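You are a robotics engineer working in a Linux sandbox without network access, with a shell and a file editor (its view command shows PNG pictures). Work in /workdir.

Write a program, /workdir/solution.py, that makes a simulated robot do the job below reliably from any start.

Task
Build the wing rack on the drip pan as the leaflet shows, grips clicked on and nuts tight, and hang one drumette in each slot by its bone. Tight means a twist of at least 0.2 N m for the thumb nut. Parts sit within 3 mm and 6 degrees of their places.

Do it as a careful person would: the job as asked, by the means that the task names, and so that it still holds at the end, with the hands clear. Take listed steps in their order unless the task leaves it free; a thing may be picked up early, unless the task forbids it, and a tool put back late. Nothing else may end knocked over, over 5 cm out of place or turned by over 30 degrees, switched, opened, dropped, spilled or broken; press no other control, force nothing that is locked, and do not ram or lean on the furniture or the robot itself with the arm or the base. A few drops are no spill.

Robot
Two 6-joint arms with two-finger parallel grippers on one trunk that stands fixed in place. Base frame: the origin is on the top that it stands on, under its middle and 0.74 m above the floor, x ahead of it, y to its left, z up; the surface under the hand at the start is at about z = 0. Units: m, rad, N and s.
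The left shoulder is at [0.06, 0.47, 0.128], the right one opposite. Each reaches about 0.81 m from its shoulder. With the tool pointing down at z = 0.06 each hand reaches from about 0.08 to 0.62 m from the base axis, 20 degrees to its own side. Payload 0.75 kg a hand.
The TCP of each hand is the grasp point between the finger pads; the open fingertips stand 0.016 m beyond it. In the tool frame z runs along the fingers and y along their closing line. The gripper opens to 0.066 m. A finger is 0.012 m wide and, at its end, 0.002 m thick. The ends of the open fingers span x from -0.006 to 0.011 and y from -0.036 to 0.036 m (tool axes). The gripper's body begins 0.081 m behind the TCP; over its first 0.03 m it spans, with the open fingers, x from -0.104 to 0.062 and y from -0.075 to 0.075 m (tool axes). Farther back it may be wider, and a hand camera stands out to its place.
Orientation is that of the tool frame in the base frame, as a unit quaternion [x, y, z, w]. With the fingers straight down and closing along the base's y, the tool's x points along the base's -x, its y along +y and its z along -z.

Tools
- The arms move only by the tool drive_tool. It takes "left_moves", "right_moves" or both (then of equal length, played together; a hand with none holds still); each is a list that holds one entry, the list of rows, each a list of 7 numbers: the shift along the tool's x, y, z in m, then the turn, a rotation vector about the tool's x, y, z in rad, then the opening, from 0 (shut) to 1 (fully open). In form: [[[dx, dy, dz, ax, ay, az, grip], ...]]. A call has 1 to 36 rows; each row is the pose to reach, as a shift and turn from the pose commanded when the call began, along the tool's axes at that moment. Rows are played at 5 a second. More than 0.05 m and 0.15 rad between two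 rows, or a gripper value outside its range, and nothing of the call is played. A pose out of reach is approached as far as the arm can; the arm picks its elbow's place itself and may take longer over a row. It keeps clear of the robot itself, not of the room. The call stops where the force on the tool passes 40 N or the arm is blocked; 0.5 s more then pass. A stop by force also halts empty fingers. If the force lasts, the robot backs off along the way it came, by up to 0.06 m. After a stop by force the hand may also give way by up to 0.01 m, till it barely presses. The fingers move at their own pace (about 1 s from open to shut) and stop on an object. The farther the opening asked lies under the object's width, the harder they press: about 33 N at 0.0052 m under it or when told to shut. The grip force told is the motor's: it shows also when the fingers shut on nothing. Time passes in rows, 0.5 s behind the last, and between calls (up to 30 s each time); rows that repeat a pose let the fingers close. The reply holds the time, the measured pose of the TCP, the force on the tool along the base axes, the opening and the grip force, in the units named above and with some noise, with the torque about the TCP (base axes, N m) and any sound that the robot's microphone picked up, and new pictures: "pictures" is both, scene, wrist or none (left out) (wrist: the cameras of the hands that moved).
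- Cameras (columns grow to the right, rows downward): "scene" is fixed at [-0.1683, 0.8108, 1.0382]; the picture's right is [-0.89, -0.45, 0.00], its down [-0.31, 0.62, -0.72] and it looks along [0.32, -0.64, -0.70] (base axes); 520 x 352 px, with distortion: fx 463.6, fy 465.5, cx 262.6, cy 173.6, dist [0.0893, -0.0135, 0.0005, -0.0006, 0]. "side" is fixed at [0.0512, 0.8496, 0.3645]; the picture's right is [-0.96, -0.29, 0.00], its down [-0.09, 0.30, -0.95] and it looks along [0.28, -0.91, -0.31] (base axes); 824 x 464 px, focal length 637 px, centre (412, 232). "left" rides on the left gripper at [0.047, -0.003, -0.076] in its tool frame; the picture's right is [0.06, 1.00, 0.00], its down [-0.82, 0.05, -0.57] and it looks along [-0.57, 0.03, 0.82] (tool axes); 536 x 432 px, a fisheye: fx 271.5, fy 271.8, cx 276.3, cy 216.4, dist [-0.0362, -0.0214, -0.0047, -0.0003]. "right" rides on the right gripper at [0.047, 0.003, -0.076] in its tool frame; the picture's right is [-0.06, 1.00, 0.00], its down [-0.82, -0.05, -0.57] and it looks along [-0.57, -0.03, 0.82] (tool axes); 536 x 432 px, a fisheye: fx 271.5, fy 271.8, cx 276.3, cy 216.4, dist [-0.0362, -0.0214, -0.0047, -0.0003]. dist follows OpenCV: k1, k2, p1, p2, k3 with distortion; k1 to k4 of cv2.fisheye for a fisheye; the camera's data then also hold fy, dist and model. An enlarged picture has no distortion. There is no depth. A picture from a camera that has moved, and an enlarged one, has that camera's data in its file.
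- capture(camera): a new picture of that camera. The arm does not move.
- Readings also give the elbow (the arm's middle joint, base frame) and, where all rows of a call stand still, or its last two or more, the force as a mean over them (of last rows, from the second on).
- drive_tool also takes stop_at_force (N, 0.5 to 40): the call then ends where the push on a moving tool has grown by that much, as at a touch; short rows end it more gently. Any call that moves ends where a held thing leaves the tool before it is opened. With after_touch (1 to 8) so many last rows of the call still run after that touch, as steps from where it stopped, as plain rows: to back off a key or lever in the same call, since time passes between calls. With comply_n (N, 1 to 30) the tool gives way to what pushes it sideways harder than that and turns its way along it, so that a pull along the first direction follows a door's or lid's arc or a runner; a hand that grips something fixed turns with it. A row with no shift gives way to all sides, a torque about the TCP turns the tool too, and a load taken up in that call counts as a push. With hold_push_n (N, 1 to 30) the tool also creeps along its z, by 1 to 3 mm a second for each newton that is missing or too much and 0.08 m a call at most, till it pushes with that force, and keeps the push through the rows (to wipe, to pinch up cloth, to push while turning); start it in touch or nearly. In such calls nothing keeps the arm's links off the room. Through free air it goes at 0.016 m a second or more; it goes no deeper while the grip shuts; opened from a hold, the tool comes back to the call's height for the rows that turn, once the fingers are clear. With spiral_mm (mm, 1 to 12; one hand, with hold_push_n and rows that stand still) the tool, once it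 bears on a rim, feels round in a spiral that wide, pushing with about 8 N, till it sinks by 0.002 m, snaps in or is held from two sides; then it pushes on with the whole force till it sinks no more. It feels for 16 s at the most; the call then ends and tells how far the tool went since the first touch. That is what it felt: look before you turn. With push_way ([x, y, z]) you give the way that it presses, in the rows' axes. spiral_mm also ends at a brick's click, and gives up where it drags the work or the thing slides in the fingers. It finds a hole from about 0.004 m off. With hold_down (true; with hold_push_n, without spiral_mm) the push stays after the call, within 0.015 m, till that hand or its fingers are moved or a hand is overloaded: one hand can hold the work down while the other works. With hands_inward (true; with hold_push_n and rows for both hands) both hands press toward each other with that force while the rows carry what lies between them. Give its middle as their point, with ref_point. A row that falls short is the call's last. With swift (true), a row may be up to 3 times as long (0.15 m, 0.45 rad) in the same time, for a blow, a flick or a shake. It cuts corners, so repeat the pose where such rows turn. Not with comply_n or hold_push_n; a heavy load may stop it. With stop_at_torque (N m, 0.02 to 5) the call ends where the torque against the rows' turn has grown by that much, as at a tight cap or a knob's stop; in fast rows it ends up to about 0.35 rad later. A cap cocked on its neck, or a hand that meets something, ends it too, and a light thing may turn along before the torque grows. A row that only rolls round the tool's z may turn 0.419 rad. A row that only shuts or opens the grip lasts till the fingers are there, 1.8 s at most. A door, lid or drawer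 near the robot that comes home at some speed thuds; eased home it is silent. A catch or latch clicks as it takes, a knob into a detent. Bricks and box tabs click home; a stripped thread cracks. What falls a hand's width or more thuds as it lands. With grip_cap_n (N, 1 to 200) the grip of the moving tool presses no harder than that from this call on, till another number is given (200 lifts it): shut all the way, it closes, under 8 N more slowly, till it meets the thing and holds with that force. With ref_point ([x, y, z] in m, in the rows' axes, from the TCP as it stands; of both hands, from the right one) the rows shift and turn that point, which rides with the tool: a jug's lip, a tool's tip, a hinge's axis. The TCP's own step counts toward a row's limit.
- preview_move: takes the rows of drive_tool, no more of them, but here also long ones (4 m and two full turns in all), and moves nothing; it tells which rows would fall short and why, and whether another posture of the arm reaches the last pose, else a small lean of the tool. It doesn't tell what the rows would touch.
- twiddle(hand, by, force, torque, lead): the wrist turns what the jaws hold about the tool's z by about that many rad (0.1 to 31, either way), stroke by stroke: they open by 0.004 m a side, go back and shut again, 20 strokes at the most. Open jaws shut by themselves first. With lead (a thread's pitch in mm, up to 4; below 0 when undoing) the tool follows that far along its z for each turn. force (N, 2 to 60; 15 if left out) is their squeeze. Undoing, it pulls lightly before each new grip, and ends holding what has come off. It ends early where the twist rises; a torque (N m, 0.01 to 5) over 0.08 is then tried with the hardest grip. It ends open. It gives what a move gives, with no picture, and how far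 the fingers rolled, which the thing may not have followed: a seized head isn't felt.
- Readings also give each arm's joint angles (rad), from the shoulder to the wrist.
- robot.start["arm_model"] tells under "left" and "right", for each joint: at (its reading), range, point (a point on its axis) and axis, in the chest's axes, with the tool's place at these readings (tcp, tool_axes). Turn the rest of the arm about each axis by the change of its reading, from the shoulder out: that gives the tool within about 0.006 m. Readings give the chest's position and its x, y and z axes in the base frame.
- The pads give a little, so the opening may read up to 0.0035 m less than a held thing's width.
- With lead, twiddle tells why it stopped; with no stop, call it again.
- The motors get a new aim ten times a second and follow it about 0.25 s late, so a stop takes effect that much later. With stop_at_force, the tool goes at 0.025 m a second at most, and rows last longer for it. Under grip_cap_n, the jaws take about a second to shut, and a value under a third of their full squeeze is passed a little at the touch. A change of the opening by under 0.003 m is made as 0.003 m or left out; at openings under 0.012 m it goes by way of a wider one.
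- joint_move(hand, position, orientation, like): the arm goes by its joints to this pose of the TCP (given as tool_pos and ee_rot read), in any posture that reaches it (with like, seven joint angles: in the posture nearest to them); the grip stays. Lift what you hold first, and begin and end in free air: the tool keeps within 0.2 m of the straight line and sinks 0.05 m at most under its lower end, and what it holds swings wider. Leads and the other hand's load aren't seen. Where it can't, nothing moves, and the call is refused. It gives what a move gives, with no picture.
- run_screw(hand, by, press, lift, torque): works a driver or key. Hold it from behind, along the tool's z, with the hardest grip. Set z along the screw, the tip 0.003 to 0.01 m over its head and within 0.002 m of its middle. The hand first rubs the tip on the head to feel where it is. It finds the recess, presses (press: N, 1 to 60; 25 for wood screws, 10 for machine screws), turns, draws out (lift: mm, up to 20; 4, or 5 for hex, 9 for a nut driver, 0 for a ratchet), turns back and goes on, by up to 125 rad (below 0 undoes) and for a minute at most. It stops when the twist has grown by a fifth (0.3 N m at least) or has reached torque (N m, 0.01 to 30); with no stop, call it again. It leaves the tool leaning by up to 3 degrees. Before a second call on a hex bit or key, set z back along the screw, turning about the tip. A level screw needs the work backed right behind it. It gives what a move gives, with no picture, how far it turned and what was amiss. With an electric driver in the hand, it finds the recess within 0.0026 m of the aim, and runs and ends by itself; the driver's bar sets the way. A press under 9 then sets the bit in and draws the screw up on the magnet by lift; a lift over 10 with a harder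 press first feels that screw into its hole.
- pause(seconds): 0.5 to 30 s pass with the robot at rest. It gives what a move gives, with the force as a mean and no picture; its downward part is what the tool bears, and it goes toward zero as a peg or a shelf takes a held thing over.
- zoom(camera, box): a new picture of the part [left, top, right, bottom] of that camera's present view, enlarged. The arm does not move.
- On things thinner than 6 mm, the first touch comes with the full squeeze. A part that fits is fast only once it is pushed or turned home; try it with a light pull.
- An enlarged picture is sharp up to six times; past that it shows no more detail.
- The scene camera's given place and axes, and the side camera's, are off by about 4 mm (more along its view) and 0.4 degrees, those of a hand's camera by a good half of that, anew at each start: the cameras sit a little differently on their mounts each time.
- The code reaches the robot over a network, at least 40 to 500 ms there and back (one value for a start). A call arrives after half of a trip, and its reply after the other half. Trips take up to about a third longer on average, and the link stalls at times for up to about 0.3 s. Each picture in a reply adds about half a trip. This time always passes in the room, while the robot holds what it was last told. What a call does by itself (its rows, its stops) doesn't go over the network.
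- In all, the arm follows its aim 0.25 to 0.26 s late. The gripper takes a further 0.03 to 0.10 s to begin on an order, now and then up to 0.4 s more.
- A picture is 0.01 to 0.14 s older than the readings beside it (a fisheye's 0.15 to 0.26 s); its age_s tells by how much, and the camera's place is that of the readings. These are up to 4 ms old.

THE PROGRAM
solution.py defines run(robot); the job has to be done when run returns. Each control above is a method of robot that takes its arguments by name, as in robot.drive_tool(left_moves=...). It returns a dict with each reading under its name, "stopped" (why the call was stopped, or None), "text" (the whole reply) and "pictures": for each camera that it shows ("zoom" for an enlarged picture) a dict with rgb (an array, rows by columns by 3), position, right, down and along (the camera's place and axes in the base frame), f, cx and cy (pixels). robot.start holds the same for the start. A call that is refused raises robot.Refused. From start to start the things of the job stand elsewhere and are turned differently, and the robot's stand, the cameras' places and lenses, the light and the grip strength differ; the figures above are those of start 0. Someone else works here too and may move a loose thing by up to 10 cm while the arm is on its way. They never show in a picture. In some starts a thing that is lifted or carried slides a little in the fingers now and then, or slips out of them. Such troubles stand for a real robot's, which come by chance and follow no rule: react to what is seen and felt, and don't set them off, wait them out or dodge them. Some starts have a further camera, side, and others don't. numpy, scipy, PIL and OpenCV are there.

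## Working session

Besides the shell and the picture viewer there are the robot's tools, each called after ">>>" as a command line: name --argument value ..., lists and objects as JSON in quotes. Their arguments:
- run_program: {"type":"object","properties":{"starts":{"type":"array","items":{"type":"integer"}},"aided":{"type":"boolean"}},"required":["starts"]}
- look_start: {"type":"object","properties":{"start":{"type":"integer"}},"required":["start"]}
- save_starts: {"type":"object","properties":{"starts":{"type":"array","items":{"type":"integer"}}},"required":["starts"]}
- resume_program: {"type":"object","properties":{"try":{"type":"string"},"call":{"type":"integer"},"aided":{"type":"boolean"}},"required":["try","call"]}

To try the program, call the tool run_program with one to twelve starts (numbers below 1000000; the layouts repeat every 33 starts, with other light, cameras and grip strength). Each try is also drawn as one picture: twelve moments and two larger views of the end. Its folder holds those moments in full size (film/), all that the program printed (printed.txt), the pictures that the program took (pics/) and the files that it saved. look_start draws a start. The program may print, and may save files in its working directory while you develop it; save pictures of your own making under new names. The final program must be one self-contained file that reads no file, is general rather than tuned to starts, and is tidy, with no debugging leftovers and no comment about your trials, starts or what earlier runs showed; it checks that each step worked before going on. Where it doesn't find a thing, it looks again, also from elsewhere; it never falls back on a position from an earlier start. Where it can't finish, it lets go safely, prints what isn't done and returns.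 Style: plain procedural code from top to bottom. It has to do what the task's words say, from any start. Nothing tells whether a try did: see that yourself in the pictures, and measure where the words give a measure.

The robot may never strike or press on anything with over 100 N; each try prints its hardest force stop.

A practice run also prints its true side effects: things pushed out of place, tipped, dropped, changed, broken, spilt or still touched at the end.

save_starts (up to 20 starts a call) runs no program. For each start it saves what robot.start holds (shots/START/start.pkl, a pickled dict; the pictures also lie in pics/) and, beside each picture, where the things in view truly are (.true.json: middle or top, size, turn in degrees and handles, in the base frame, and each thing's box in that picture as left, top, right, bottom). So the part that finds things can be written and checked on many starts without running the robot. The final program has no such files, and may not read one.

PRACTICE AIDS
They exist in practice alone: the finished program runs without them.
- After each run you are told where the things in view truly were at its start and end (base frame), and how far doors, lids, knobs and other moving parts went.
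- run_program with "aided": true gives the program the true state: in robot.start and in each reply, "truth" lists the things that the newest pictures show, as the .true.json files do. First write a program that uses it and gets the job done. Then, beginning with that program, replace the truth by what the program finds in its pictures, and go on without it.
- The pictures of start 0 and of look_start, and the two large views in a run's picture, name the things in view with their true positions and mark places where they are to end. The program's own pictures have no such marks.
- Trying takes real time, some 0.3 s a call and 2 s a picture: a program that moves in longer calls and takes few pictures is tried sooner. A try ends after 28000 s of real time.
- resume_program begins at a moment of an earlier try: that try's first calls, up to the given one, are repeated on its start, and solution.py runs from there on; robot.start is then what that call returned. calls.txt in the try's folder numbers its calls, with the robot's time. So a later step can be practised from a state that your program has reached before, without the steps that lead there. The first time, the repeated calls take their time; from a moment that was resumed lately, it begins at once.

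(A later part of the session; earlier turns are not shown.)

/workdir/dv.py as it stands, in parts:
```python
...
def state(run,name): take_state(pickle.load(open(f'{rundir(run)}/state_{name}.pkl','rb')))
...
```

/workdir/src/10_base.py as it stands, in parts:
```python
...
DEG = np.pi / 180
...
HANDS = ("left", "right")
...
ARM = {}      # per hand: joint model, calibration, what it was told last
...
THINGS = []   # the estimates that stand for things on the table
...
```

```bash
cd /workdir && cat src/60_handle.py
```

```text
# ---------------------------------------------------------------- choosing a grasp

def hold(height, inset, width, openings, yaws, offsets=(0,), pitches=range(-30, 41, 10), best=0, ahead=3):
    """The ways to take a kind: at what height on it, how far from the fingertips, and so on (mm, degrees, N)."""
    grasps = []
    for yaw in yaws:
        for pitch in pitches:
            for offset in offsets:
                rot = pointing_down(yaw * DEG, pitch * DEG)
                pos = (np.array([offset, 0, height]) - rot @ [ahead, 0, 16 - inset]) * MM
                cost = abs(pitch - best) / 20 + (pitch < 0) * 0.2 + abs(offset) / 8
                grasps += [dict(pose=(pos, rot), pitch=pitch, offset=offset, width=width * MM, opening=wide * MM,
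                                cost=cost + (openings[0] - wide) / 8) for wide in openings]
    return sorted(grasps, key=lambda grasp: grasp["cost"])


ALL_ROUND = range(0, 360, 30)
GRASPS = dict(grip=hold(11, 5, 18.3, (34, 25), (0, 180), (0, -20, 20)),
              cup=hold(21, 7, 45, (62, 54), ALL_ROUND),
              post=hold(88, 10, 16, (34,), (0, 90, 180, 270), best=10),
              plate=hold(13, 7, 6, (24,), (0, 180), pitches=(0, 10, 20)),
              nut=hold(11.5, 6, 26.2, (42, 35), ALL_ROUND, ahead=0.5),
              drumette=hold(75.7, 4.5, 18.5, (38,), ALL_ROUND, best=10),
              pan=hold(9, 3, 56.2, (66,), ALL_ROUND, pitches=(0, 10, 20)))
# the yaws at which each kind looks the same
SYMMETRY = dict(grip=(0, 180), cup=ALL_ROUND, post=(0, 90, 180, 270), plate=(0, 180), nut=ALL_ROUND, drumette=ALL_ROUND, pan=(0,))
IN_HAND = np.array([0.8 * MM, 0.5 * MM, 0.8 * MM, 0.7 * DEG, 1.0 * DEG, 0.7 * DEG])
SLIPPED = np.array([4 * MM, 0.5 * MM, 4 * MM, 1 * DEG, 8 * DEG, 1.5 * DEG])


def stance_cost(hand, pose, width, things, lift):
    """How awkward it is for the hand to stand here and to rise by lift."""
    spare = min(spare_reach(hand, pose), spare_reach(hand, raised(pose, lift)))
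    if not can_reach(hand, pose) or spare < 0:
        return np.inf
    gap = min(clearance(raised(pose, height), width, things) for height in (0, lift))
    body = min(clearance(raised(pose, height), None, things) for height in (0, lift))
    cost = 4 * ramp(gap, 0.006, 0) ** 2 + 40 * ramp(gap, 0.0005, -0.005) + 4 * ramp(body, 0.02, 0) ** 2 + 3 * ramp(spare, 0.035, 0) ** 2
    return cost + (roll_of(hand, pose) / np.pi) ** 2


def plan_move(thing, start, goal, lifts=(0.01, 0.01), suits=None):
    """The hand, grasp and final yaw that take a thing from start to goal most easily; cost is infinite if none does."""
    best = dict(cost=np.inf)
    for hand in HANDS:
        things, known = surroundings(hand, [thing], alone=True), {}

        def cost_at(pose, width, lift):
            key = (*pose[0].round(4), *pose[1].round(2).ravel(), width)
            if key not in known:
                known[key] = stance_cost(hand, pose, width, things, lift)
            return known[key]

        for grasp in GRASPS[thing["name"]]:
            if grasp["cost"] < min(best["cost"], 15):
                taking = grasp["cost"] + cost_at(compose(start, grasp["pose"]), grasp["opening"], lifts[0])
                for yaw in np.array(SYMMETRY[thing["name"]]) * DEG if taking < min(best["cost"], 15) else ():
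                    end = compose(turned_by(goal, yaw), grasp["pose"])
                    if suits is None or suits(hand, grasp, end):
                        cost = taking + cost_at(end, grasp["width"] + 0.006, lifts[1])
                        if cost < min(best["cost"], 15):
                            best = dict(cost=cost, thing=thing, hand=hand, grasp=grasp, yaw=yaw)
    return best


# ---------------------------------------------------------------- taking things up and setting them down

def outline_of(thing, low=-1.0, high=1.0):
    pos, rot = pose_of(thing)
    points = thing["shape"]["bulk"]
    return points[(points[:, 2] > low) & (points[:, 2] < high)] @ rot.T + pos


def match_oval(views, thing):
    """Give a drumette the oval shape that suits these views best."""
    def share(shape):
        thing["shape"] = shape
        return fit(views, [thing])[0]

    if thing["name"] == "drumette":
        thing["shape"] = max(OVAL_DRUMETTES, key=share)


def fit_either(views, things, thing, usual, unusual, need):
    """Fit with the usual uncertainty of one thing, or with the unusual one if that shows clearly better."""
    which, value, shares = [one is thing for one in things].index(True), thing["value"], []
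    for sigma in (usual, unusual):
        set_thing(thing, value, sigma, thing["hand"])
        if sigma is usual:
            match_oval(views, thing)
        shares.append(fit(views, things)[which])
    set_thing(thing, value, unusual if shares[1] > shares[0] + 0.05 else usual, thing["hand"])
    note("either", thing["name"], np.array(shares) * 100)
    return min(fit(views, things, need)) >= need


def examine(hand, thing):
    """See from close by exactly how a thing stands."""
    name, (pos, rot) = thing["name"], thing["value"]
    _, z, lean, turned, _, _, least_share = STANDING[name]
    views = [wide_view(hand) if name in ("plate", "pan") else close_view(hand, outline_of(thing), 22)]
    if name == "pan":
        loosen(thing, spread(3, 0.05, 1, 0.02))
        seen = fit(views, [thing], least_share)[0] >= least_share
    else:
        thing["value"] = pos, spin(heading(thing))
        seen = fit_either(views, [thing], thing, spread(4, z, turned, 0.3), spread(4, z, turned, 1.5 * lean), least_share)
    if not seen or norm(thing["value"][0] - pos) > 0.015 or not looks_right(views[0], thing):
        thing["value"] = pos, rot
        raise Lost(thing)


def hover(hand, thing, grasp):
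    """Go to where the open fingers stand well over a thing."""
    park(other(hand))
    ARM[hand]["grip"] = max(grasp["opening"] / FULL_OPENING, 0.8)
    pose = compose(pose_of(thing), grasp["pose"])
    travel(hand, raised(pose, outline_of(thing)[:, 2].max() - pose[0][2] + 0.051))


def seize(hand, thing, grasp):
    """Come down on a thing and shut the fingers on it."""
    pose = compose(pose_of(thing), grasp["pose"])
    ARM[hand]["grip"] = grasp["opening"] / FULL_OPENING
    move(hand, raised(pose, min(outline_of(thing)[:, 2].max() - pose[0][2] + 0.02, 0.03)))
    settle(hand, 1.5 * MM)
    move(hand, pose, 0.005)
    miss = settle(hand, 0.9 * MM, 1.5 * MM)
    pos, rot = compose(inverse(tool_pose(hand)), pose_of(thing))
    set_grip(hand, 0, grip_cap_n=200)
    note("take", thing["name"], "miss", miss * 1000, "width", opening(hand) * 1000, "force", LINK["reading"][hand + "_gripper_force"], "moved", (tool_pose(hand)[0] - pose[0]) * 1000)
    if not grasp["width"] - 0.005 < opening(hand) < grasp["width"] + 0.003:
        set_grip(hand, grasp["opening"])
        raise Lost(thing)
    square_on = inverse(grasp["pose"])
    pitched = turn_vector(rot @ square_on[1].T) * [0, 1, 0]
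    set_thing(thing, (pos * [1, 0, 1], turn(pitched) @ square_on[1]), IN_HAND, hand)
    thing["grasp"] = grasp


def take(hand, thing, grasp):
    hover(hand, thing, grasp)
    examine(hand, thing)
    seize(hand, thing, grasp)


def tool_for(thing, goal):
    return compose(goal, inverse(thing["value"]))


def rise(hand, height, step=0.012):
    move(hand, raised(aim_of(hand), height), step)


def let_go(hand, margin=8 * MM):
    """Open a little and draw the hand up clear of the thing."""
    thing = held_by(hand)
    press(hand, 0)
    pose = pose_of(thing)
    set_grip(hand, opening(hand) + margin + 2 * MM)
    set_thing(thing, pose, spread(1.5, 1, 1.5, 1))
    rise(hand, outline_of(thing)[:, 2].max() - aim_of(hand)[0][2] + 0.045)
    ARM[hand]["grip"] = 1.0


# ---------------------------------------------------------------- places on the pan

# how far a fitted part may stand from its drawn place
SEAT_PLAY = dict(grip=spread(0.7, 0.5, 1, 1), cup=spread(0.7, 0.5, 0, 0.2), post=spread(0.25, 0.6, 0.7, 0.5),
                 plate=spread(1, 0.7, 0.4, 0.3), nut=spread(1, 1, 0, 0.5), drumette=spread(2, 1.5, 0, 3))


def seat(x=0.0, y=0.0, z=0.0):
    """A place on the pan, in mm."""
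    return np.array([x, y, z]) * MM, np.eye(3)


def seat_pose(place):
    return compose(named("pan")[0]["value"], place)


def seated(name):
    return [thing for thing in named(name) if thing["seat"]]


def carry_along(shift=0.0):
    """Allow for a shift of the pan by so many mm, and put the fitted parts where that leaves them."""
    pan, cov = named("pan")[0], BELIEF["cov"]
    loosen(pan, spread(shift, 0.03 * shift, shift / 3, 0.01 * shift))
    for thing in THINGS:
        if thing["seat"] and not thing["hand"]:
            thing["value"] = seat_pose(thing["seat"])
            lever = twists_of(pan["value"][0] - thing["value"][0], np.eye(3))
            cov[thing["index"], :] = lever @ cov[pan["index"], :]
            cov[:, thing["index"]] = cov[:, pan["index"]] @ lever.T
            loosen(thing, SEAT_PLAY[thing["name"]])


def bearers(name, place):
    """The parts that this kind rests on, or that show best where those are."""
    if name == "nut" and seated("plate"):
        return [post for post in seated("post") if norm(flat(post["seat"][0] - place[0])) < 0.01] + seated("plate")
    return seated("plate") if name == "drumette" else (seated("post") if name == "plate" else []) + named("pan")


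def target(name, place):
    """The pose of a place, as the parts that bear it truly stand."""
    parts = bearers(name, place)
    base = parts[-1]
    pos, rot = compose(base["value"], compose(inverse(base["seat"]), place) if base["seat"] else place)
    tips = sorted((spot_on(post, z=STUD_TOP * MM) for post in parts[:-1]), key=lambda tip: tip[0])
    if len(tips) == 2:
        rot = spin(bearing(tips[1] - tips[0]) - heading(base)) @ rot
    return (flat(np.mean(tips, axis=0)) + pos * UP if tips else pos), rot


def off_target(thing, place):
    """How far a thing is from a place, along the pan's axes."""
    return (pose_of(thing)[0] - target(thing["name"], place)[0]) @ named("pan")[0]["value"][1]


def side_views(hand):
    """Both ends of the rack, seen from beside it."""
    views = []
    for x in (-90, 90):
        middle = seat_pose(seat(x, 0, 90))[0]
        views.append(look_from(hand, middle, bearing(middle - shoulder(hand)), 0.29, 35 * DEG, 20 * DEG))
        views += [close_view(hand, np.vstack([outline_of(post, low=0.07), spot_on(post, z=0.15)]), 25) for post in seated("post")]
    return views


def take_aim(hand, thing, place, height):
    """Hold the thing over its place on the pan, and see exactly how both stand."""
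    name = thing["name"]
    pos, rot = raised(tool_for(thing, target(name, place)), height)
    if name == "plate":
        travel(hand, (pos, rot))
        views = [wide_view(hand)] + side_views(other(hand))
    elif name == "drumette":
        travel(hand, (pos, rot))
        views = [wide_view(hand), close_view(hand, outline_of(thing), 40)]
    else:
        travel(hand, (pos - 0.015 * unit(flat(rot[:, 0])), rot))
        patch = seat_pose(place)[0] + (height - 0.018) * UP + 0.02 * np.array([[1, 1, 0], [1, -1, 0], [-1, 1, 0], [-1, -1, 0]])
        views = [wide_view(hand), close_view(hand, np.vstack([outline_of(thing, high=0.03), patch]))]
    carry_along(1.5)
    if not fit_either(views, [thing, *bearers(name, place)], thing, IN_HAND, SLIPPED, 0.3):
        raise Trouble(f"the pan or the {name} is not where it should be")


def dip(hand, thing, place, depth, roll):
    """Bring the held thing down on the mouth of its place, at this height over its seat. Tells whether it went in."""
    goal = tool_for(thing, target(thing["name"], place))
    press(hand, 0)
    move(hand, raised(goal, depth + 0.005), 0.006)
    miss = settle(hand, 0.6 * MM, 2 * MM, thing["value"][0], roll)
    move(hand, raised(goal, depth - 0.006), 0.003, rest=1)
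    if off_target(thing, place)[2] > depth - 0.003:
        note("   first", off_target(thing, place) * 1000)
        press(hand, 4)
    note("enter", thing["name"], "miss", miss * 1000, "off", off_target(thing, place) * 1000, "depth", depth * 1000, "turn", turn_vector(pose_of(thing)[1] @ target(thing["name"], place)[1].T) / DEG)
    return off_target(thing, place)[2] < depth - 0.003


def lower_into(hand, thing, place, depth, force, roll=0.009):
    """Lower the held thing into its place and press it home."""
    for _ in range(4):
        take_aim(hand, thing, place, depth + 0.018)
        if any(dip(hand, thing, place, depth, roll) for _ in range(2)):
            move(hand, tool_for(thing, target(thing["name"], place)), 0.005)
            press(hand, force)
            note("home", thing["name"], "off", off_target(thing, place) * 1000, LINK["reading"][hand + "_ft_force"])
            if off_target(thing, place)[2] < 0.003:
                return
        press(hand, 0)
        move(hand, raised(tool_for(thing, target(thing["name"], place)), depth + 0.012), 0.005)
    raise Trouble(f"the {thing['name']} does not go into its place")


def set_down(hand, thing, place):
    take_aim(hand, thing, place, 0.03)
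    move(hand, raised(tool_for(thing, seat_pose(place)), 0.004), 0.008)
    settle(hand, 1.5 * MM)
    rise(hand, -0.004, 0.003)
    press(hand, 3)
    let_go(hand)
```

```bash
cd /workdir && cat src/70_job.py src/80_main.py src/90_dev.py; cat dv.py cl.py lg.sh lgs.sh fv.py; cat x.py
```

```text
# ---------------------------------------------------------------- the steps of the leaflet

POST_FOOT = PAN_FLOOR
PLATE_FOOT = POST_FOOT + SHOULDER
RACK_TOP = PLATE_FOOT + PLATE_TOP
HANGING = RACK_TOP - 68.3
THREAD = 6.0
JOB = dict(done=[])


def look_at_place(hand, thing, place, shift=1.5):
    """Look for a thing at a place on the pan, from where the hand is and if need be from others. Tells how far off it is."""
    name = thing["name"]
    sigma = spread(3, 0.8 if name == "drumette" else 2, STANDING[name][3] / 2, 1.5)
    support = [] if name == "plate" else bearers(name, place)[-1:]
    travel(hand, aim_of(hand), rest=1)
    for swing in (0, 0.9, -0.9):
        middle = target(name, place)[0] + thing["shape"]["bulk"][:, 2].max() * UP
        views = [look_from(hand, middle, bearing(middle - shoulder(hand)) + swing, 0.19, 15 * DEG, 5 * DEG) if swing else wide_view(hand)]
        carry_along(8 if swing else shift)
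        set_thing(thing, target(name, place), sigma)
        if support and (swing or shift > 2) and fit(views, support, 0.3)[0] >= 0.3:
            set_thing(thing, target(name, place), sigma)
        if support:
            views.append(close_view(hand, outline_of(thing), 25))
        match_oval(views, thing)
        if min(fit(views, [thing] + support, 0.3)) >= 0.3 and (name == "drumette" or looks_right(views[0], thing)):
            note("seated", name, off_target(thing, place) * 1000, "lean", turn_vector(thing["value"][1] @ seat_pose(place)[1].T) / DEG)
            return norm(off_target(thing, place))
    raise Lost(thing)


def check_seated(hand, thing, place, tolerance=3 * MM):
    """Look whether a thing that was let go sits in its place; if so it belongs to the pan from now on."""
    if look_at_place(hand, thing, place, 5 if thing["name"] == "nut" else 1.5) > tolerance + 2 * MM * (thing["name"] == "drumette"):
        raise Lost(thing)
    thing["seat"] = place


def click_on(hand, grip, place):
    LINK["heard"] = ""
    lower_into(hand, grip, place, (RIB_TOP - TAB_TOP) * MM, 24)
    if "snap" not in LINK["heard"]:
        press(hand, 32)
    if "snap" not in LINK["heard"]:
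        raise Trouble("the grip did not click")
    let_go(hand, 6 * MM)


def set_in_ring(hand, cup, place):
    lower_into(hand, cup, place, (RING_TOP - PAN_FLOOR) * MM, 4)
    let_go(hand)


def plug_in(hand, post, place):
    lower_into(hand, post, place, (SOCKET_TOP - POST_FOOT) * MM, 15)
    let_go(hand)


def lay_on_posts(hand, plate, place):
    lower_into(hand, plate, place, (STUD_TOP - SHOULDER) * MM, 5, roll=0.003)
    let_go(hand)


def twist_on(hand):
    return LINK["reading"][hand + "_wrist_torque"][2]


def run_down(hand, angle, step, force, idle):
    """Turn the held nut by about this angle, stroke by stroke. Tells whether it got snug; idle collects the twists before."""
    width, things = opening(hand) + 0.013, surroundings(hand, THINGS)
    half = next((half for half in np.arange(1.4, 0.6, -0.1) if abs(ARM[hand]["joints"][5]) + half < 2.95 and all(
        clearance(turned_by(aim_of(hand), way * half), width, things) > 0.012 for way in (1, -1))), 0.6)
    for stroke in range(int((angle + half) / (2 * half))):
        if stroke:
            roll(hand, -2 * half, width)
            miss = settle(hand, 1.5 * MM, 3 * MM, roll=0.05)
        if not roll(hand, 2 * half if stroke else half, 0, step, grip_cap_n=force, stop_at_torque=0.2):
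            return True
        idle.append(twist_on(hand))
        note("   stroke", half, (tool_pose(hand)[0] - aim_of(hand)[0]) * 1000, twist_on(hand), opening(hand) * 1000)
    return False


def tighten(hand, friction):
    """Twist on in small steps. Tells whether the nut has twice withstood well over the twist that is asked."""
    twists = [0]
    press(hand, 5)
    while len(twists) < 11 and sum(twist > 0.36 for twist in twists) < 2 and opening(hand) > 0.021:
        roll(hand, 0.09, 0, 0.04)
        twists.append(twist_on(hand) - friction)
    press(hand, 0)
    note("twists", np.array(twists) * 100, "friction", friction, opening(hand) * 1000)
    return sum(twist > 0.26 for twist in twists) >= 2


def screw_on(hand, nut, place):
    """Set the nut on its stud, run it down lightly, then with fresh grips turn it snug and tight."""
    def release():
        set_thing(nut, target("nut", place), spread(2, 2))
        set_grip(hand, 0.045)
        move(hand, raised(compose(nut["value"], nut["grasp"]["pose"]), 0.045))

    lower_into(hand, nut, raised(place, THREAD * MM), (STUD_TOP - SHOULDER - PLATE_TOP - THREAD) * MM, 3)
    press(hand, 0)
    idle = []
    snug = run_down(hand, 30, 0.41, 10, idle)
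    for _ in range(8):
        release()
        look_at_place(hand, nut, place, 5)
        seize(hand, nut, nut["grasp"])
        if not snug:
            snug = run_down(hand, 13, 0.12, 200, idle)
        elif tighten(hand, np.median(idle or [0.06])):
            return release()
        else:
            snug = False
    raise Trouble("the nut does not get tight")


def hang(hand, drumette, place):
    """Slide the bone into its slot from the side, and let the knuckle down on the plate."""
    def at(out):
        return place[0] * [1, out / SLOT_SEAT, 1], place[1]

    def go(out, lift, step):
        move(hand, raised(tool_for(drumette, target("drumette", at(out))), lift * MM), step)

    take_aim(hand, drumette, at(80), 0.07)
    neck = drumette["value"][0] + drumette["value"][1] @ [0, 0, 0.06]
    go(80, 7, 0.015)
    go(58, 7, 0.01)
    miss = settle(hand, 0.8 * MM, 2.5 * MM, neck)
    go(SLOT_SEAT, 7, 0.006)
    note("hang miss", miss * 1000, "in", off_target(drumette, place) * 1000, LINK["reading"][hand + "_ft_force"])
    go(SLOT_SEAT, 1, 0.004)
    settle(hand, 1.2 * MM, 2 * MM, neck)
    note("hang down", off_target(drumette, place) * 1000, LINK["reading"][hand + "_ft_force"])
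    let_go(hand)


def working_place(pan):
    """The pose of the pan, near its present one, in which the arms reach all of the rack best."""
    pos, yaw = pan["value"][0], heading(pan)
    things = [(pose_of(one), one["shape"]) for one in THINGS if one["value"] is not None and one is not pan and not one["seat"]] + FIXTURES
    free = min(least_gap([(pan["value"], PAN_BULK)], things), 0.008)

    def worth(pose):
        far, near, middle = (pose[0] + pose[1] @ [x * MM, 0, 0.15] for x in (SOCKET_X, -SOCKET_X, 0))
        margins = [max(spare_reach(hand, (far, pointing_down(0))) - 0.006 * (hand == "left") for hand in HANDS),
                   spare_reach("right", (far, pointing_down(90 * DEG, 25 * DEG))),
                   spare_reach("left", (middle, pointing_down(0, 20 * DEG))), norm(near[:2]) - 0.11]
        return min(*margins, 0.015) - 0.05 * abs(pose[0][1] - pos[1]) - 0.02 * abs(bearing(pose[1][:, 0]))

    poses = [(np.array([x, pos[1] + dy, 0]), spin(yaw + change)) for x in np.arange(0.225, 0.28, 0.005)
             for dy in np.arange(-0.06, 0.041, 0.005) for change in np.arange(-12, 13, 2) * DEG]
    for goal in sorted(poses, key=worth, reverse=True):
        way = [(pos + share * (goal[0] - pos), spin(yaw + share * (bearing(goal[1][:, 0]) - yaw))) for share in (1, 0.75, 0.5, 0.25)]
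        if all(least_gap([(pose, PAN_BULK)], things) >= free - MM for pose in way):
            note("working place", goal[0] * 1000, bearing(goal[1][:, 0]) / DEG, worth(goal) * 1000, "from", pos * 1000, yaw / DEG)
            return goal
    raise Trouble("there is no room to draw the pan nearer")


def draw_pan_nearer():
    """Slide the pan by its ring to where both posts are in reach from straight above."""
    pan = named("pan")[0]
    goal = working_place(pan)
    riders = [thing for thing in THINGS if thing["seat"]]
    for thing in riders:
        thing["value"] = None
    plan = plan_move(pan, pan["value"], goal)
    carry_along()
    hand = plan["hand"]
    take(hand, pan, plan["grasp"])
    for _ in range(4):
        miss = flat(goal[0] - pose_of(pan)[0])
        note("slide", miss * 1000, (bearing(goal[1][:, 0]) - heading(pan)) / DEG)
        if norm(miss) < 2 * MM:
            break
        pos, rot = aim_of(hand)
        move(hand, (pos + miss, spin(bearing(goal[1][:, 0]) - heading(pan)) @ rot), 0.006)
    pos, rot = tool_pose(hand)
    move(hand, (flat(pos) + aim_of(hand)[0] * UP, rot), 0.005)
    let_go(hand)
    set_thing(pan, (flat(pan["value"][0]), spin(heading(pan))), spread(3, 0.2, 2))
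    carry_along()
    rise(hand, 0.06)
    examine(hand, pan)
    carry_along()


def from_outside(hand, grasp, pose):
    """The fingers close along the rack, and the hand leans away from it."""
    pan = named("pan")[0]["value"]
    return (pose[1][:, 0] @ pan[1][:, 1]) * np.sign((pose[0] - pan[0]) @ pan[1][:, 1]) > 0.75


FLOOR_DEPOTS = [seat(x, y, PAN_FLOOR) for x in (-75, 75) for y in (-42, 42)]
PLATE_DEPOTS = [seat(x, 0, RACK_TOP) for x in (-92, 92)]
# per kind: how it is fitted, how far it is lifted at either end, which grasps suit its place, and where it may be regrasped
FITTING = dict(grip=(click_on, (0.012, 0.015), lambda hand, grasp, pose: grasp["offset"] == 0 and abs(grasp["pitch"]) < 35, FLOOR_DEPOTS),
               cup=(set_in_ring, (0.012, 0.015), None, FLOOR_DEPOTS),
               post=(plug_in, (0.03, 0.04), None, []),
               plate=(lay_on_posts, (0.02, 0.023), None, []),
               nut=(screw_on, (0.012, 0.018), lambda hand, grasp, pose: grasp["pitch"] == 0 and pose[1][0, 0] < -0.8, PLATE_DEPOTS),
               drumette=(hang, (0.02, 0.008), from_outside, []))


def plan_route(name, place):
    """The first move on the easiest way of any loose thing of this kind to the place; it may end at a depot."""
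    _, lifts, suits, depots = FITTING[name]
    goal, loose = seat_pose(place), [thing for thing in named(name) if thing["value"] is not None and not thing["seat"]]
    if not loose:
        raise Lost(next(thing for thing in named(name) if not thing["seat"]))
    if name == "drumette":
        loose = sorted(loose, key=lambda thing: -thing["value"][0][1] * np.sign(place[0][1]))[:(len(loose) - 1) % 6 + 1]
        loose = sorted(loose, key=lambda thing: norm(thing["value"][0] - goal[0]))[:2]
    plans = [dict(plan_move(thing, thing["value"], goal, lifts, suits), place=place) for thing in loose]
    for depot in depots if min(plan["cost"] for plan in plans) > 6 else ():
        for thing in loose:
            if all(one is thing or one["value"] is None or one["name"] in ("pan", "plate") or norm(one["value"][0] - seat_pose(depot)[0]) > 0.04 for one in THINGS):
                plan = plan_move(thing, thing["value"], seat_pose(depot))
                cost = plan["cost"] + plan_move(thing, seat_pose(depot), goal, lifts, suits)["cost"] + 2
                plans.append(dict(plan, cost=cost, place=depot))
    plan = min(plans, key=lambda plan: plan["cost"])
    if plan["cost"] == np.inf:
        raise Trouble(f"no {name} can be reached")
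    note("plan", name, plan["hand"], "cost", plan["cost"], {k: plan["grasp"][k] for k in ("pitch", "offset", "opening")}, "to", plan["place"][0] * 1000, "from", plan["thing"]["value"][0] * 1000)
    return plan


def install(name, place):
    """Bring one thing of this kind to its place, by way of a depot if need be."""
    fit_in, lifts = FITTING[name][:2]
    for _ in range(8):
        try:
            plan = plan_route(name, place)
            hand, thing, goal = plan["hand"], plan["thing"], turned_by(plan["place"], plan["yaw"])
            take(hand, thing, plan["grasp"])
            rise(hand, lifts[0], 0.008)
            keep_state("holding")
            if plan["place"] is place:
                fit_in(hand, thing, goal)
                return check_seated(hand, thing, goal)
            set_down(hand, thing, goal)
        except Lost as lost:
            note("LOST", lost)
            find_again(lost.thing)
    raise Trouble(f"a {name} could not be brought to its place")


def steps():
    slots = (2.5 - np.arange(6)) * SLOT_PITCH
    return ([(f"grip {k + 1}", install, "grip", seat(0, y, TAB_TOP)) for k, y in enumerate((-RIB_Y, RIB_Y))]
            + [("steam cup", install, "cup", seat(0, 0, PAN_FLOOR)), ("room to work", draw_pan_nearer)]
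            + [(f"post {k + 1}", install, "post", seat(x, 0, POST_FOOT)) for k, x in enumerate((-SOCKET_X, SOCKET_X))]
            + [("plate", install, "plate", seat(0, 0, PLATE_FOOT))]
            + [(f"nut {k + 1}", install, "nut", seat(x, 0, RACK_TOP)) for k, x in enumerate((-SOCKET_X, SOCKET_X))]
            + [(f"{hand} drumette {k + 1}", install, "drumette", seat(x, side_of(hand) * SLOT_SEAT, HANGING))
               for hand in HANDS for k, x in enumerate(slots)])
def assemble():
    for label, step, *details in steps():
        if label not in JOB["done"]:
            note("STEP", label)
            step(*details)
            JOB["done"].append(label)
            keep_state(label.replace(" ", "_"))


def run(robot):
    set_up(robot)
    survey()
    keep_state("surveyed")
    assemble()
# ---------------------------------------------------------------- development only
import pickle, traceback, os, time as _time, copy as _copy
np.set_printoptions(precision=1, suppress=True, linewidth=200)
DEV = dict(n=0, calls=0, log=None, t0=0)


def note(*a):
    if DEV["log"] is None:
        DEV["log"] = open("log.txt", "w")
    print("%4d %6.1f" % (DEV["calls"], LINK["reading"]["time"]), *["%.2f" % x if isinstance(x, (float, np.floating)) else x for x in a], file=DEV["log"], flush=True)


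def keep_state(name):
    shapes = {id(s): k for k, s in SHAPES.items()}
    saved = [(t, t["shape"]) for t in THINGS]
    for t, s in saved:
        t["shape"] = shapes.get(id(s), s)
    pickle.dump((ARM, BELIEF, THINGS, DEV["calls"], {k: v for k, v in LINK["reading"].items() if k not in ("pictures", "arm_model")}, FIXTURES, globals().get("JOB")), open("state_%s.pkl" % name, "wb"))
    for t, s in saved:
        t["shape"] = s
    note("state", name)


def take_state(data):
    a, b, c, DEV["calls"], reading, f, job = data
    ARM.clear(); ARM.update(a); BELIEF.clear(); BELIEF.update(b); THINGS[:] = c; FIXTURES[:] = f
    LINK["reading"] = reading
    if job is not None:
        JOB.clear(); JOB.update(job)
    for t in THINGS:
        if isinstance(t["shape"], str):
            t["shape"] = SHAPES.get(t["shape"])


def resume(robot, run, name):
    import glob
    LINK["robot"] = robot
    take_state(pickle.load(open(glob.glob("/workdir/runs/%s*/state_%s.pkl" % (run, name))[0], "rb")))
    DEV["n"] = 100 * (len(glob.glob("/workdir/runs/*")) % 9 + 1) * 0


_call, _fit, _make_view, _run = call, fit, make_view, run


def call(control, **arguments):
    reply = _call(control, **arguments)
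    DEV["calls"] += 1
    if "left_tool_pos" in reply:
        extra = [l for l in reply["text"].split("\n") if l and not l.startswith(("left_", "right_", "chest", "time")) and "joints allow" not in l]
        if extra or reply["stopped"]:
            note("  *", control, reply["stopped"], " | ".join(extra)[:400])
    with open("replies.pkl", "ab") as f:
        pickle.dump((DEV["calls"], control, arguments, {k: v for k, v in reply.items() if k != "pictures"}, {h: _copy.deepcopy({k: ARM[h].get(k) for k in ("joints", "command", "way", "bias")}) for h in HANDS}), f)
    return reply


def make_view(hand, picture):
    view = _make_view(hand, picture)
    DEV["n"] += 1
    view["n"] = DEV["n"]
    pickle.dump(dict(view, image=cv2.imencode(".png", picture["rgb"])[1]), open("view_%03d.pkl" % DEV["n"], "wb"))
    return view


def overlay(view, things, text=""):
    image = np.ascontiguousarray(view["image"][..., ::-1]).clip(0, 255).astype(np.uint8)
    solids = blockers(view)
    for t in things:
        if t["value"] is not None:
            for u in expected_edges(view, t, solids)[1]:
                cv2.circle(image, tuple(int(x) for x in u * 16), 12, (0, 255, 0), -1, cv2.LINE_AA, 4)
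    cv2.putText(image, str(text), (3, 16), 0, 0.5, (255, 255, 0), 1)
    return image


def fit(views, things, need=None):
    if DEV.get("offline") or need is None:
        return _fit(views, things, need)
    DEV["f"] = DEV.get("f", 0) + 1
    name = "%03d_%d" % (views[-1]["n"], DEV["f"])
    saved = DEV["log"]; DEV["log"] = open(os.devnull, "w"); keep_state("fit" + name); DEV["log"] = saved
    pickle.dump(([v["n"] for v in views], [[t is x for x in THINGS].index(True) for t in things], need), open("args_fit%s.pkl" % name, "wb"))
    before = [t["value"] for t in things]
    shares = _fit(views, things, need)
    note("fit", name, " ".join("%s %.2f d%s r%s" % (t["name"], s, (t["value"][0] - b[0]) * 1000, turn_vector(t["value"][1] @ b[1].T) / DEG) for t, s, b in zip(things, shares, before)), "" if (shares >= need).all() else "REJECTED")
    for v in views:
        cv2.imwrite("fit_%s_%03d.jpg" % (name, v["n"]), overlay(v, things, name + " " + " ".join("%s %.2f" % (t["name"], s) for t, s in zip(things, shares))))
    return shares


def run(robot):
    t0 = _time.time()
    try:
        _run(robot)
    except Exception:
        print(traceback.format_exc()[-900:])
        note(traceback.format_exc())
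    note("end", "real", _time.time() - t0, "cpu", _time.process_time())
    keep_state("end")
import pickle,glob,copy,time,sys,os,json
for f in sorted(glob.glob('/workdir/src/*.py')): exec(compile(open(f).read(),f,'exec'))
np.set_printoptions(precision=2,suppress=True,linewidth=200)
from mont import mont
DEV['offline']=True; DEV['log']=sys.stdout; make_view=_make_view
class Fake: pass
def rundir(run): return glob.glob(f'/workdir/runs/{run}*')[0] if not os.path.isdir(f'/workdir/runs/{run}') else f'/workdir/runs/{run}'
def state(run,name): take_state(pickle.load(open(f'{rundir(run)}/state_{name}.pkl','rb')))
def view_of(run,n):
    v=pickle.load(open(f'{rundir(run)}/view_{n:03d}.pkl','rb')); v['image']=cv2.GaussianBlur(cv2.imdecode(v['image'],1).astype(np.float32),(0,0),0.7); return v
def fit_case(run,name):
    name=os.path.basename(glob.glob(f'{rundir(run)}/args_fit{name}*')[0])[8:-4]
    state(run,'fit'+name); a,b,need=pickle.load(open(f'{rundir(run)}/args_fit{name}.pkl','rb')); return [view_of(run,n) for n in a],[THINGS[k] for k in b],need
def replies(run):
    f=open(f'{rundir(run)}/replies.pkl','rb'); out=[]
    while True:
        try: out.append(pickle.load(f))
        except EOFError: return out
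def bgr(view): return np.ascontiguousarray(view['image'][...,::-1]).clip(0,255).astype(np.uint8)
def draw(view,things,sc=1,text=''):
    I=cv2.resize(bgr(view),None,fx=sc,fy=sc,interpolation=cv2.INTER_CUBIC); B=blockers(view)
    for t in things:
        if t['value'] is None: continue
        for u in expected_edges(view,t,B)[1]: cv2.circle(I,tuple(int(x) for x in ((u+.5)*sc-.5)*16),14,(0,255,0),-1,cv2.LINE_AA,4)
    cv2.putText(I,str(text),(3,16),0,0.5,(255,255,0),1); return I
from dv import *
kind=sys.argv[1]; out=[]
for d in sys.argv[2:]:
    for r in sorted(glob.glob(f'/workdir/runs/{d}*')):
        ns=[int(l.split()[-1]) for l in open(r+'/log.txt') if ' close '+kind in l]
        for n in ns:
            I=bgr(view_of(os.path.basename(r),n)); s=160/max(I.shape[:2]); I=cv2.resize(I,None,fx=s,fy=s,interpolation=cv2.INTER_AREA)
            I=(255*(I/255.)**0.6).astype(np.uint8)
            cv2.putText(I,str(int(r.split('start')[-1])%33),(3,14),0,0.5,(255,255,0),1); out.append(I)
mont(out,8,'v/b.png',1.0)
#!/bin/bash
# lg.sh run from to [width]: compact log
awk -v a=$2 -v b=$3 '$1+0>=a && $1+0<=b && $1 ~ /^[0-9]+$/' runs/$1*/log.txt | grep -v -e " state " -e " either " -e " stroke " | sed -e 's/  */ /g' -e 's/\[ /[/g' -e 's/ \]/]/g' -e "s/'//g" | cut -c1-${4:-170}
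#!/bin/bash
# very compact log: no good fits
./lg.sh "$@" | grep -v -e " fit .*[^D] $" -e "heard: snap" -e "out of reach"
import sys,glob,cv2
from mont import mont
# fv.py run cols scale name...   (montage of the fit overlays)
run=glob.glob(f'/workdir/runs/{sys.argv[1]}*')[0]
fs=[f for n in sys.argv[4:] for f in sorted(glob.glob(f'{run}/fit_{n}*.jpg'))]
def sq(I):
    s=536/max(I.shape[:2]); return cv2.resize(I,None,fx=s,fy=s) if s!=1 else I
mont([sq(cv2.imread(f)) for f in fs],int(sys.argv[2]),'/workdir/v/a.png',float(sys.argv[3])); print([f.split('/')[-1] for f in fs])
def _run(robot):
    import resource
    set_up(robot)
    survey()
    keep_state("surveyed")
    note("rss", resource.getrusage(resource.RUSAGE_SELF).ru_maxrss / 1000)
    for thing in named("grip") + named("nut") + named("cup"):
        pos = thing["value"][0] + 0.01 * UP
        hand = "right" if pos[1] < 0.05 else "left"
        park(other(hand))
        yaw = bearing(pos - shoulder(hand))
        for swing in (0, 1.2):
            look_from(hand, pos, yaw + swing, 0.15, 10 * DEG, 20 * DEG)
            close_view(hand, outline_of(thing), 25)
            note("close", thing["name"], DEV["n"])
```

```bash
cd /workdir && python cl.py grip 032 033 && cp v/b.png v/b_grip.png && python cl.py nut 033 && cp v/b.png v/b_nut.png && python cl.py cup 033 && cp v/b.png v/b_cup.png; cat mont.py; python -c "
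import cv2
for n in ['grip','nut','cup']: print(cv2.imread(f'v/b_{n}.png').shape)"
```

```text
import sys,cv2,numpy as np
def mont(imgs,cols,out,scale=1.0):
    h=max(i.shape[0] for i in imgs); w=max(i.shape[1] for i in imgs)
    rows=(len(imgs)+cols-1)//cols
    M=np.zeros((rows*h,cols*w,3),np.uint8)
    for k,i in enumerate(imgs):
        M[k//cols*h:k//cols*h+i.shape[0],k%cols*w:k%cols*w+i.shape[1]]=i
    if scale!=1: M=cv2.resize(M,None,fx=scale,fy=scale,interpolation=cv2.INTER_CUBIC if scale>1 else cv2.INTER_AREA)
    cv2.imwrite(out,M)
if __name__=='__main__':
    out=sys.argv[1]; cols=int(sys.argv[2]); sc=float(sys.argv[3])
    imgs=[]
    for f in sys.argv[4:]:
        i=cv2.imread(f); cv2.putText(i,f[-28:],(3,14),0,0.45,(0,255,0),1); imgs.append(i)
    mont(imgs,cols,out,sc)
(1440, 1280, 3)
(640, 1280, 3)
(320, 1280, 3)
```

View /workdir/v/b_grip.png

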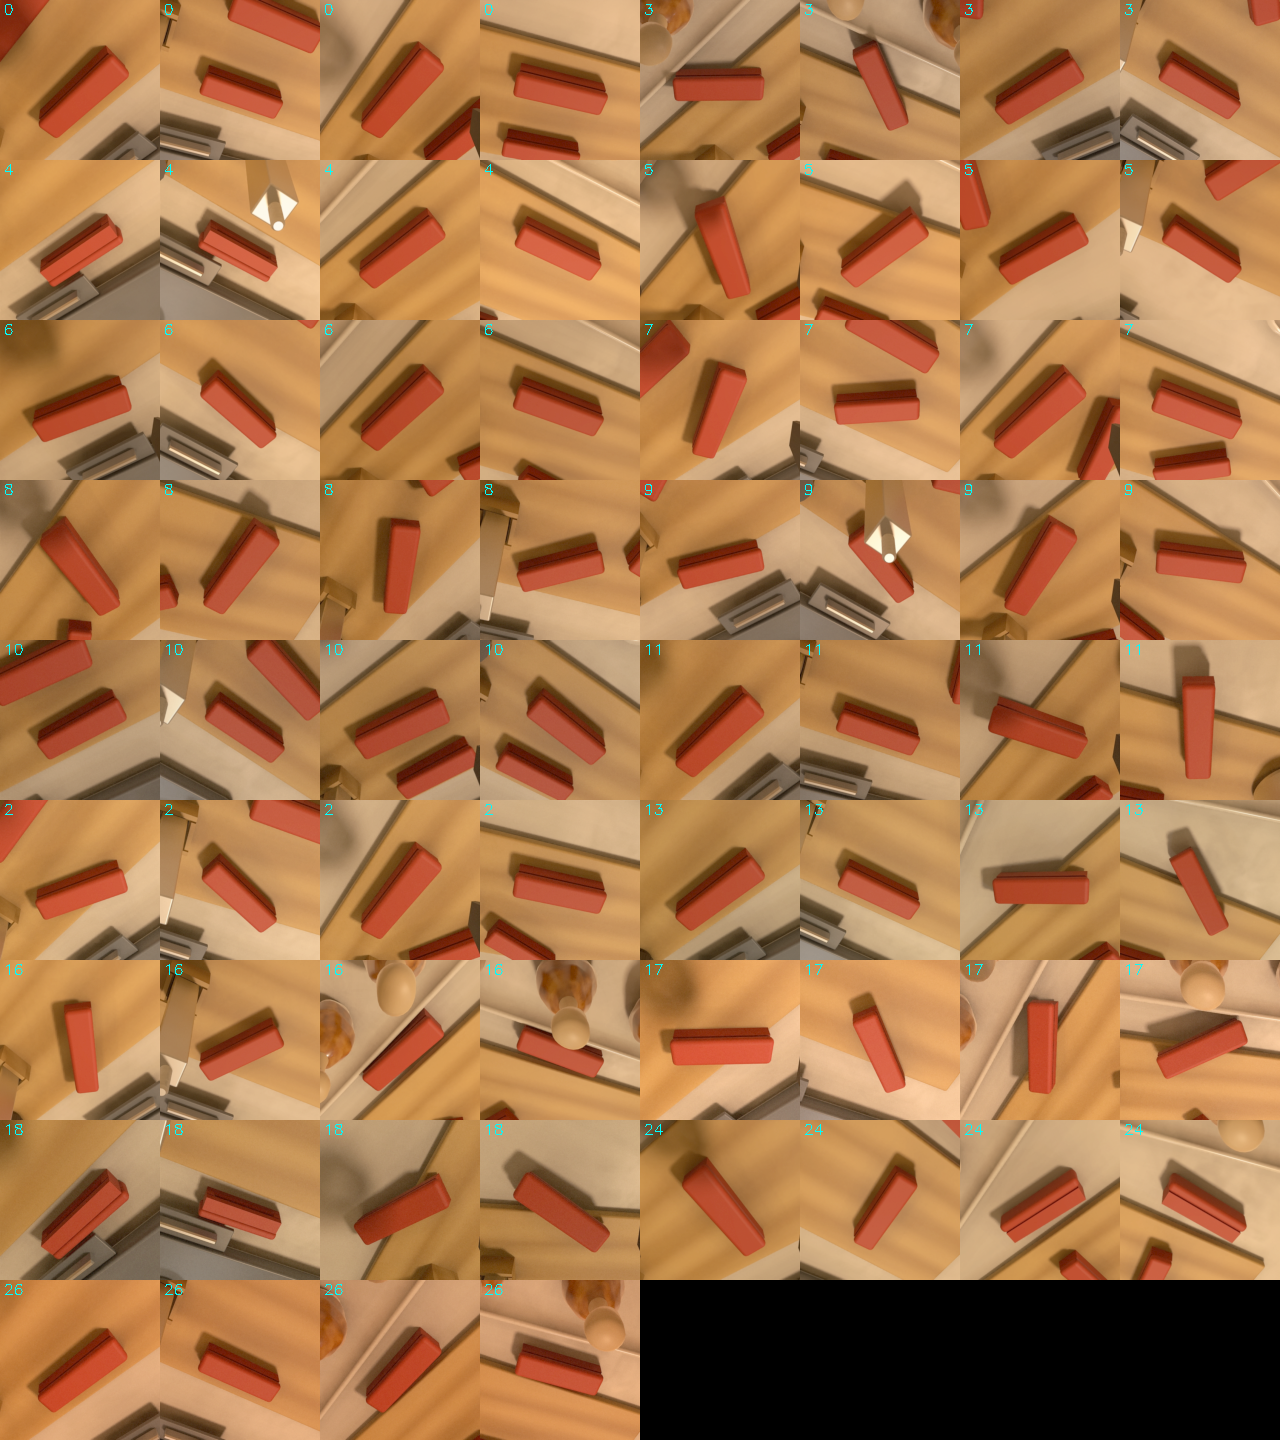

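View /workdir/v/b_nut.png

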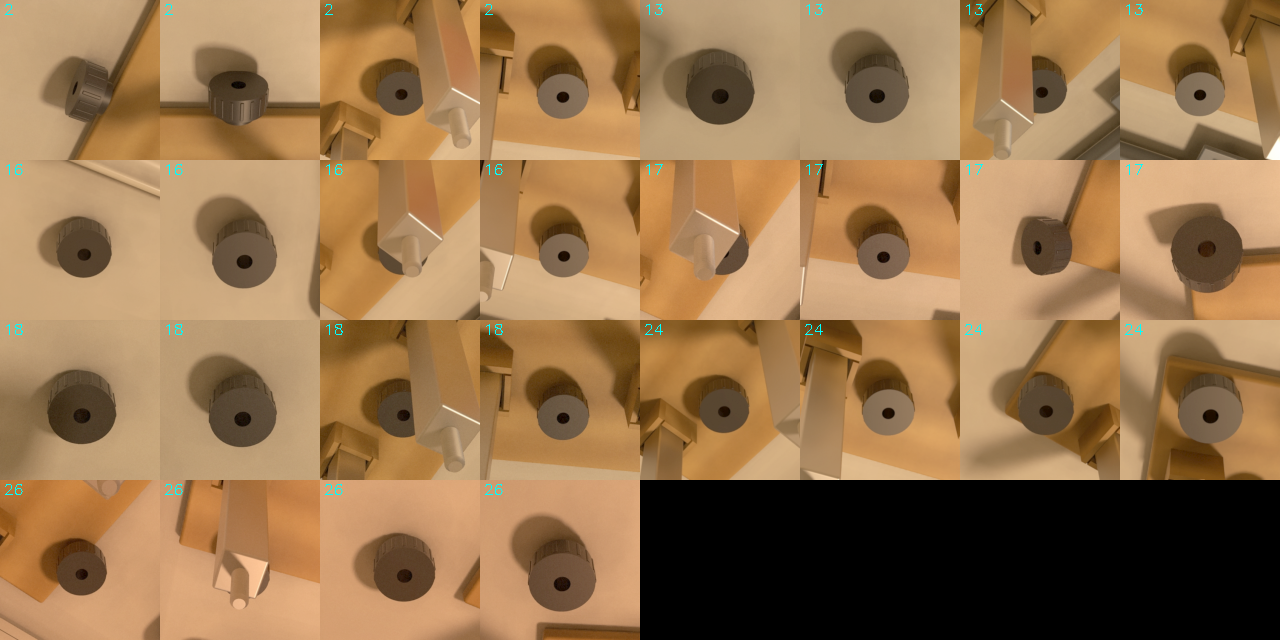

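View /workdir/v/b_cup.png

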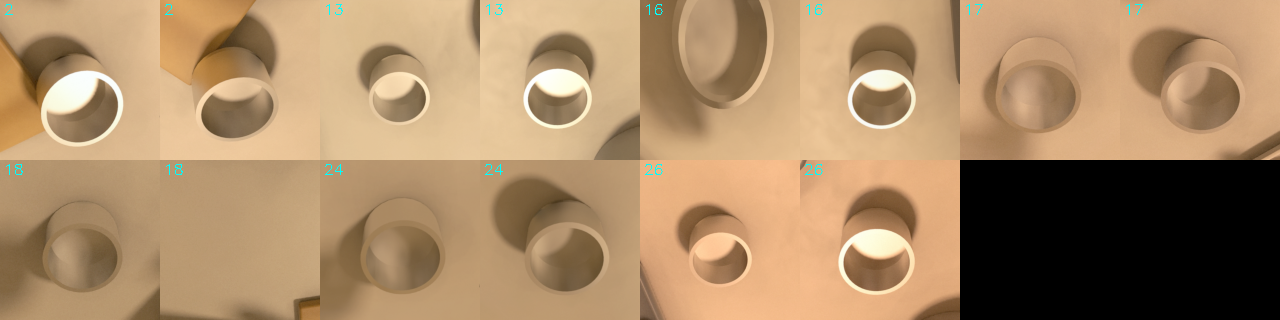

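View /workdir/start0/pics/000_scene.png

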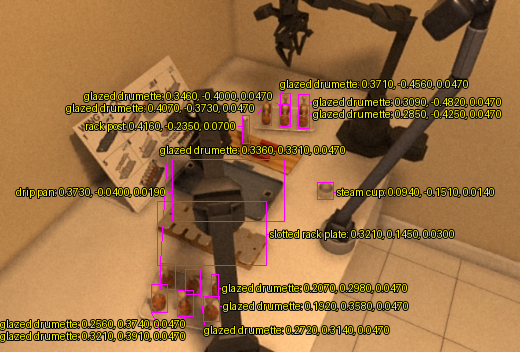

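```bash
cd /workdir && grep -h " end real" runs/031*/log.txt runs/033*/log.txt; grep -h rss runs/033*/log.txt; grep -h -e STEP runs/031_start36/log.txt; python - <<'E'
from dv import *
state('033_start82','surveyed')
for h in HANDS: print(h, np.array(ARM[h]['model']['range'])/DEG, ARM[h]['model']['at']/DEG, ARM[h]['model']['axis'], ARM[h]['model']['rot'], ARM[h]['mount']['value'][0]*1000, ARM[h]['offsets']['value']/DEG)
print([ (t['name'], (t['value'][0]*1000).round()) for t in THINGS if t['value'] is not None])
E
grep close runs/033_start82/log.txt; grep '\*' runs/033_start82/log.txt | cut -c1-250
```

```text
 252  505.1 end real 719.37 cpu 55.88
 105  215.7 end real 374.67 cpu 62.49
 562  958.8 end real 1562.46 cpu 82.01
 168  287.7 end real 464.29 cpu 47.49
 691 1176.8 end real 1955.33 cpu 69.73
 546  922.3 end real 1447.37 cpu 66.66
  92  181.1 end real 391.97 cpu 45.41
  92  186.4 end real 367.29 cpu 41.56
  92  183.0 end real 368.19 cpu 44.03
  92  186.8 end real 394.06 cpu 45.13
  92  170.6 end real 370.23 cpu 44.44
  92  171.3 end real 373.71 cpu 43.45
  92  176.5 end real 362.88 cpu 42.84
  62  111.6 rss 436.27
  62  114.1 rss 438.53
  62  112.1 rss 437.58
  62  114.2 rss 438.56
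  62  102.8 rss 431.17
  62  103.9 rss 433.08
  62  107.3 rss 426.42
  62  104.6 STEP grip 1
 101  189.9 STEP grip 2
 140  262.4 STEP steam cup
 164  302.9 STEP room to work
 177  329.4 STEP post 1
 202  368.7 STEP post 2
 228  406.5 STEP plate
 257  447.4 STEP nut 1
 361  637.8 STEP nut 2
left [[-175. -104.    2. -175. -105. -175.]
 [ 175.   70.  178.  175.  126.  175.]] [ 50.41   9.91  67.75   0.09 103.51  50.18] [[ 0.    0.   -1.  ]
 [ 0.77  0.64  0.  ]
 [ 0.77  0.64  0.  ]
 [-0.62  0.75 -0.21]
 [ 0.77  0.64 -0.  ]
 [ 0.01 -0.01  1.  ]] [[-1.    0.   -0.01]
 [ 0.    1.    0.01]
 [ 0.01  0.01 -1.  ]] [ 49.01  -2.89 -74.82] [-0.93  0.03 -0.27  1.37  1.8   2.15]
right [[-175. -104.    2. -175. -105. -175.]
 [ 175.   70.  178.  175.  126.  175.]] [50.57  8.8  78.47  0.12 93.83 50.05] [[ 0.    0.    1.  ]
 [-0.77  0.64  0.  ]
 [-0.77  0.64  0.  ]
 [ 0.63  0.77  0.05]
 [-0.77  0.64  0.  ]
 [-0.01 -0.01 -1.  ]] [[-1.   -0.01 -0.01]
 [-0.01  1.   -0.01]
 [ 0.01 -0.01 -1.  ]] [ 44.14   1.45 -75.04] [ 0.41 -0.08  0.23  0.08 -0.78 -1.23]
[('pan', array([367.,  66.,  -0.])), ('leaflet', array([543., -18.,   0.])), ('grip', array([ 359., -107.,    7.])), ('grip', array([ 321., -207.,   -0.])), ('cup', array([ 147., -337.,    0.])), ('post', array([ 412., -132.,    8.])), ('post', array([ 500., -132.,    9.])), ('plate', array([321., 262.,  20.])), ('nut', array([ 487., -269.,   -3.])), ('nut', array([457., -94.,   6.])), ('drumette', array([ 273., -319.,    5.])), ('drumette', array([ 405., -318.,    5.])), ('drumette', array([387., 390.,   5.])), ('drumette', array([ 404., -256.,    5.])), ('drumette', array([ 339., -318.,    5.])), ('drumette', array([ 338., -258.,    4.])), ('drumette', array([ 273., -257.,    5.])), ('drumette', array([283., 493.,   5.])), ('drumette', array([263.,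 434.,   5.])), ('drumette', array([408., 450.,   5.])), ('drumette', array([345., 471.,   5.])), ('drumette', array([325., 412.,   5.]))]
  65  145.2 close grip 30
  68  149.1 close grip 32
  71  153.2 close grip 34
  74  157.3 close grip 36
  77  161.8 close nut 38
  80  165.6 close nut 40
  83  169.7 close nut 42
  86  173.6 close nut 44
  89  178.3 close cup 46
  92  183.0 close cup 48
```

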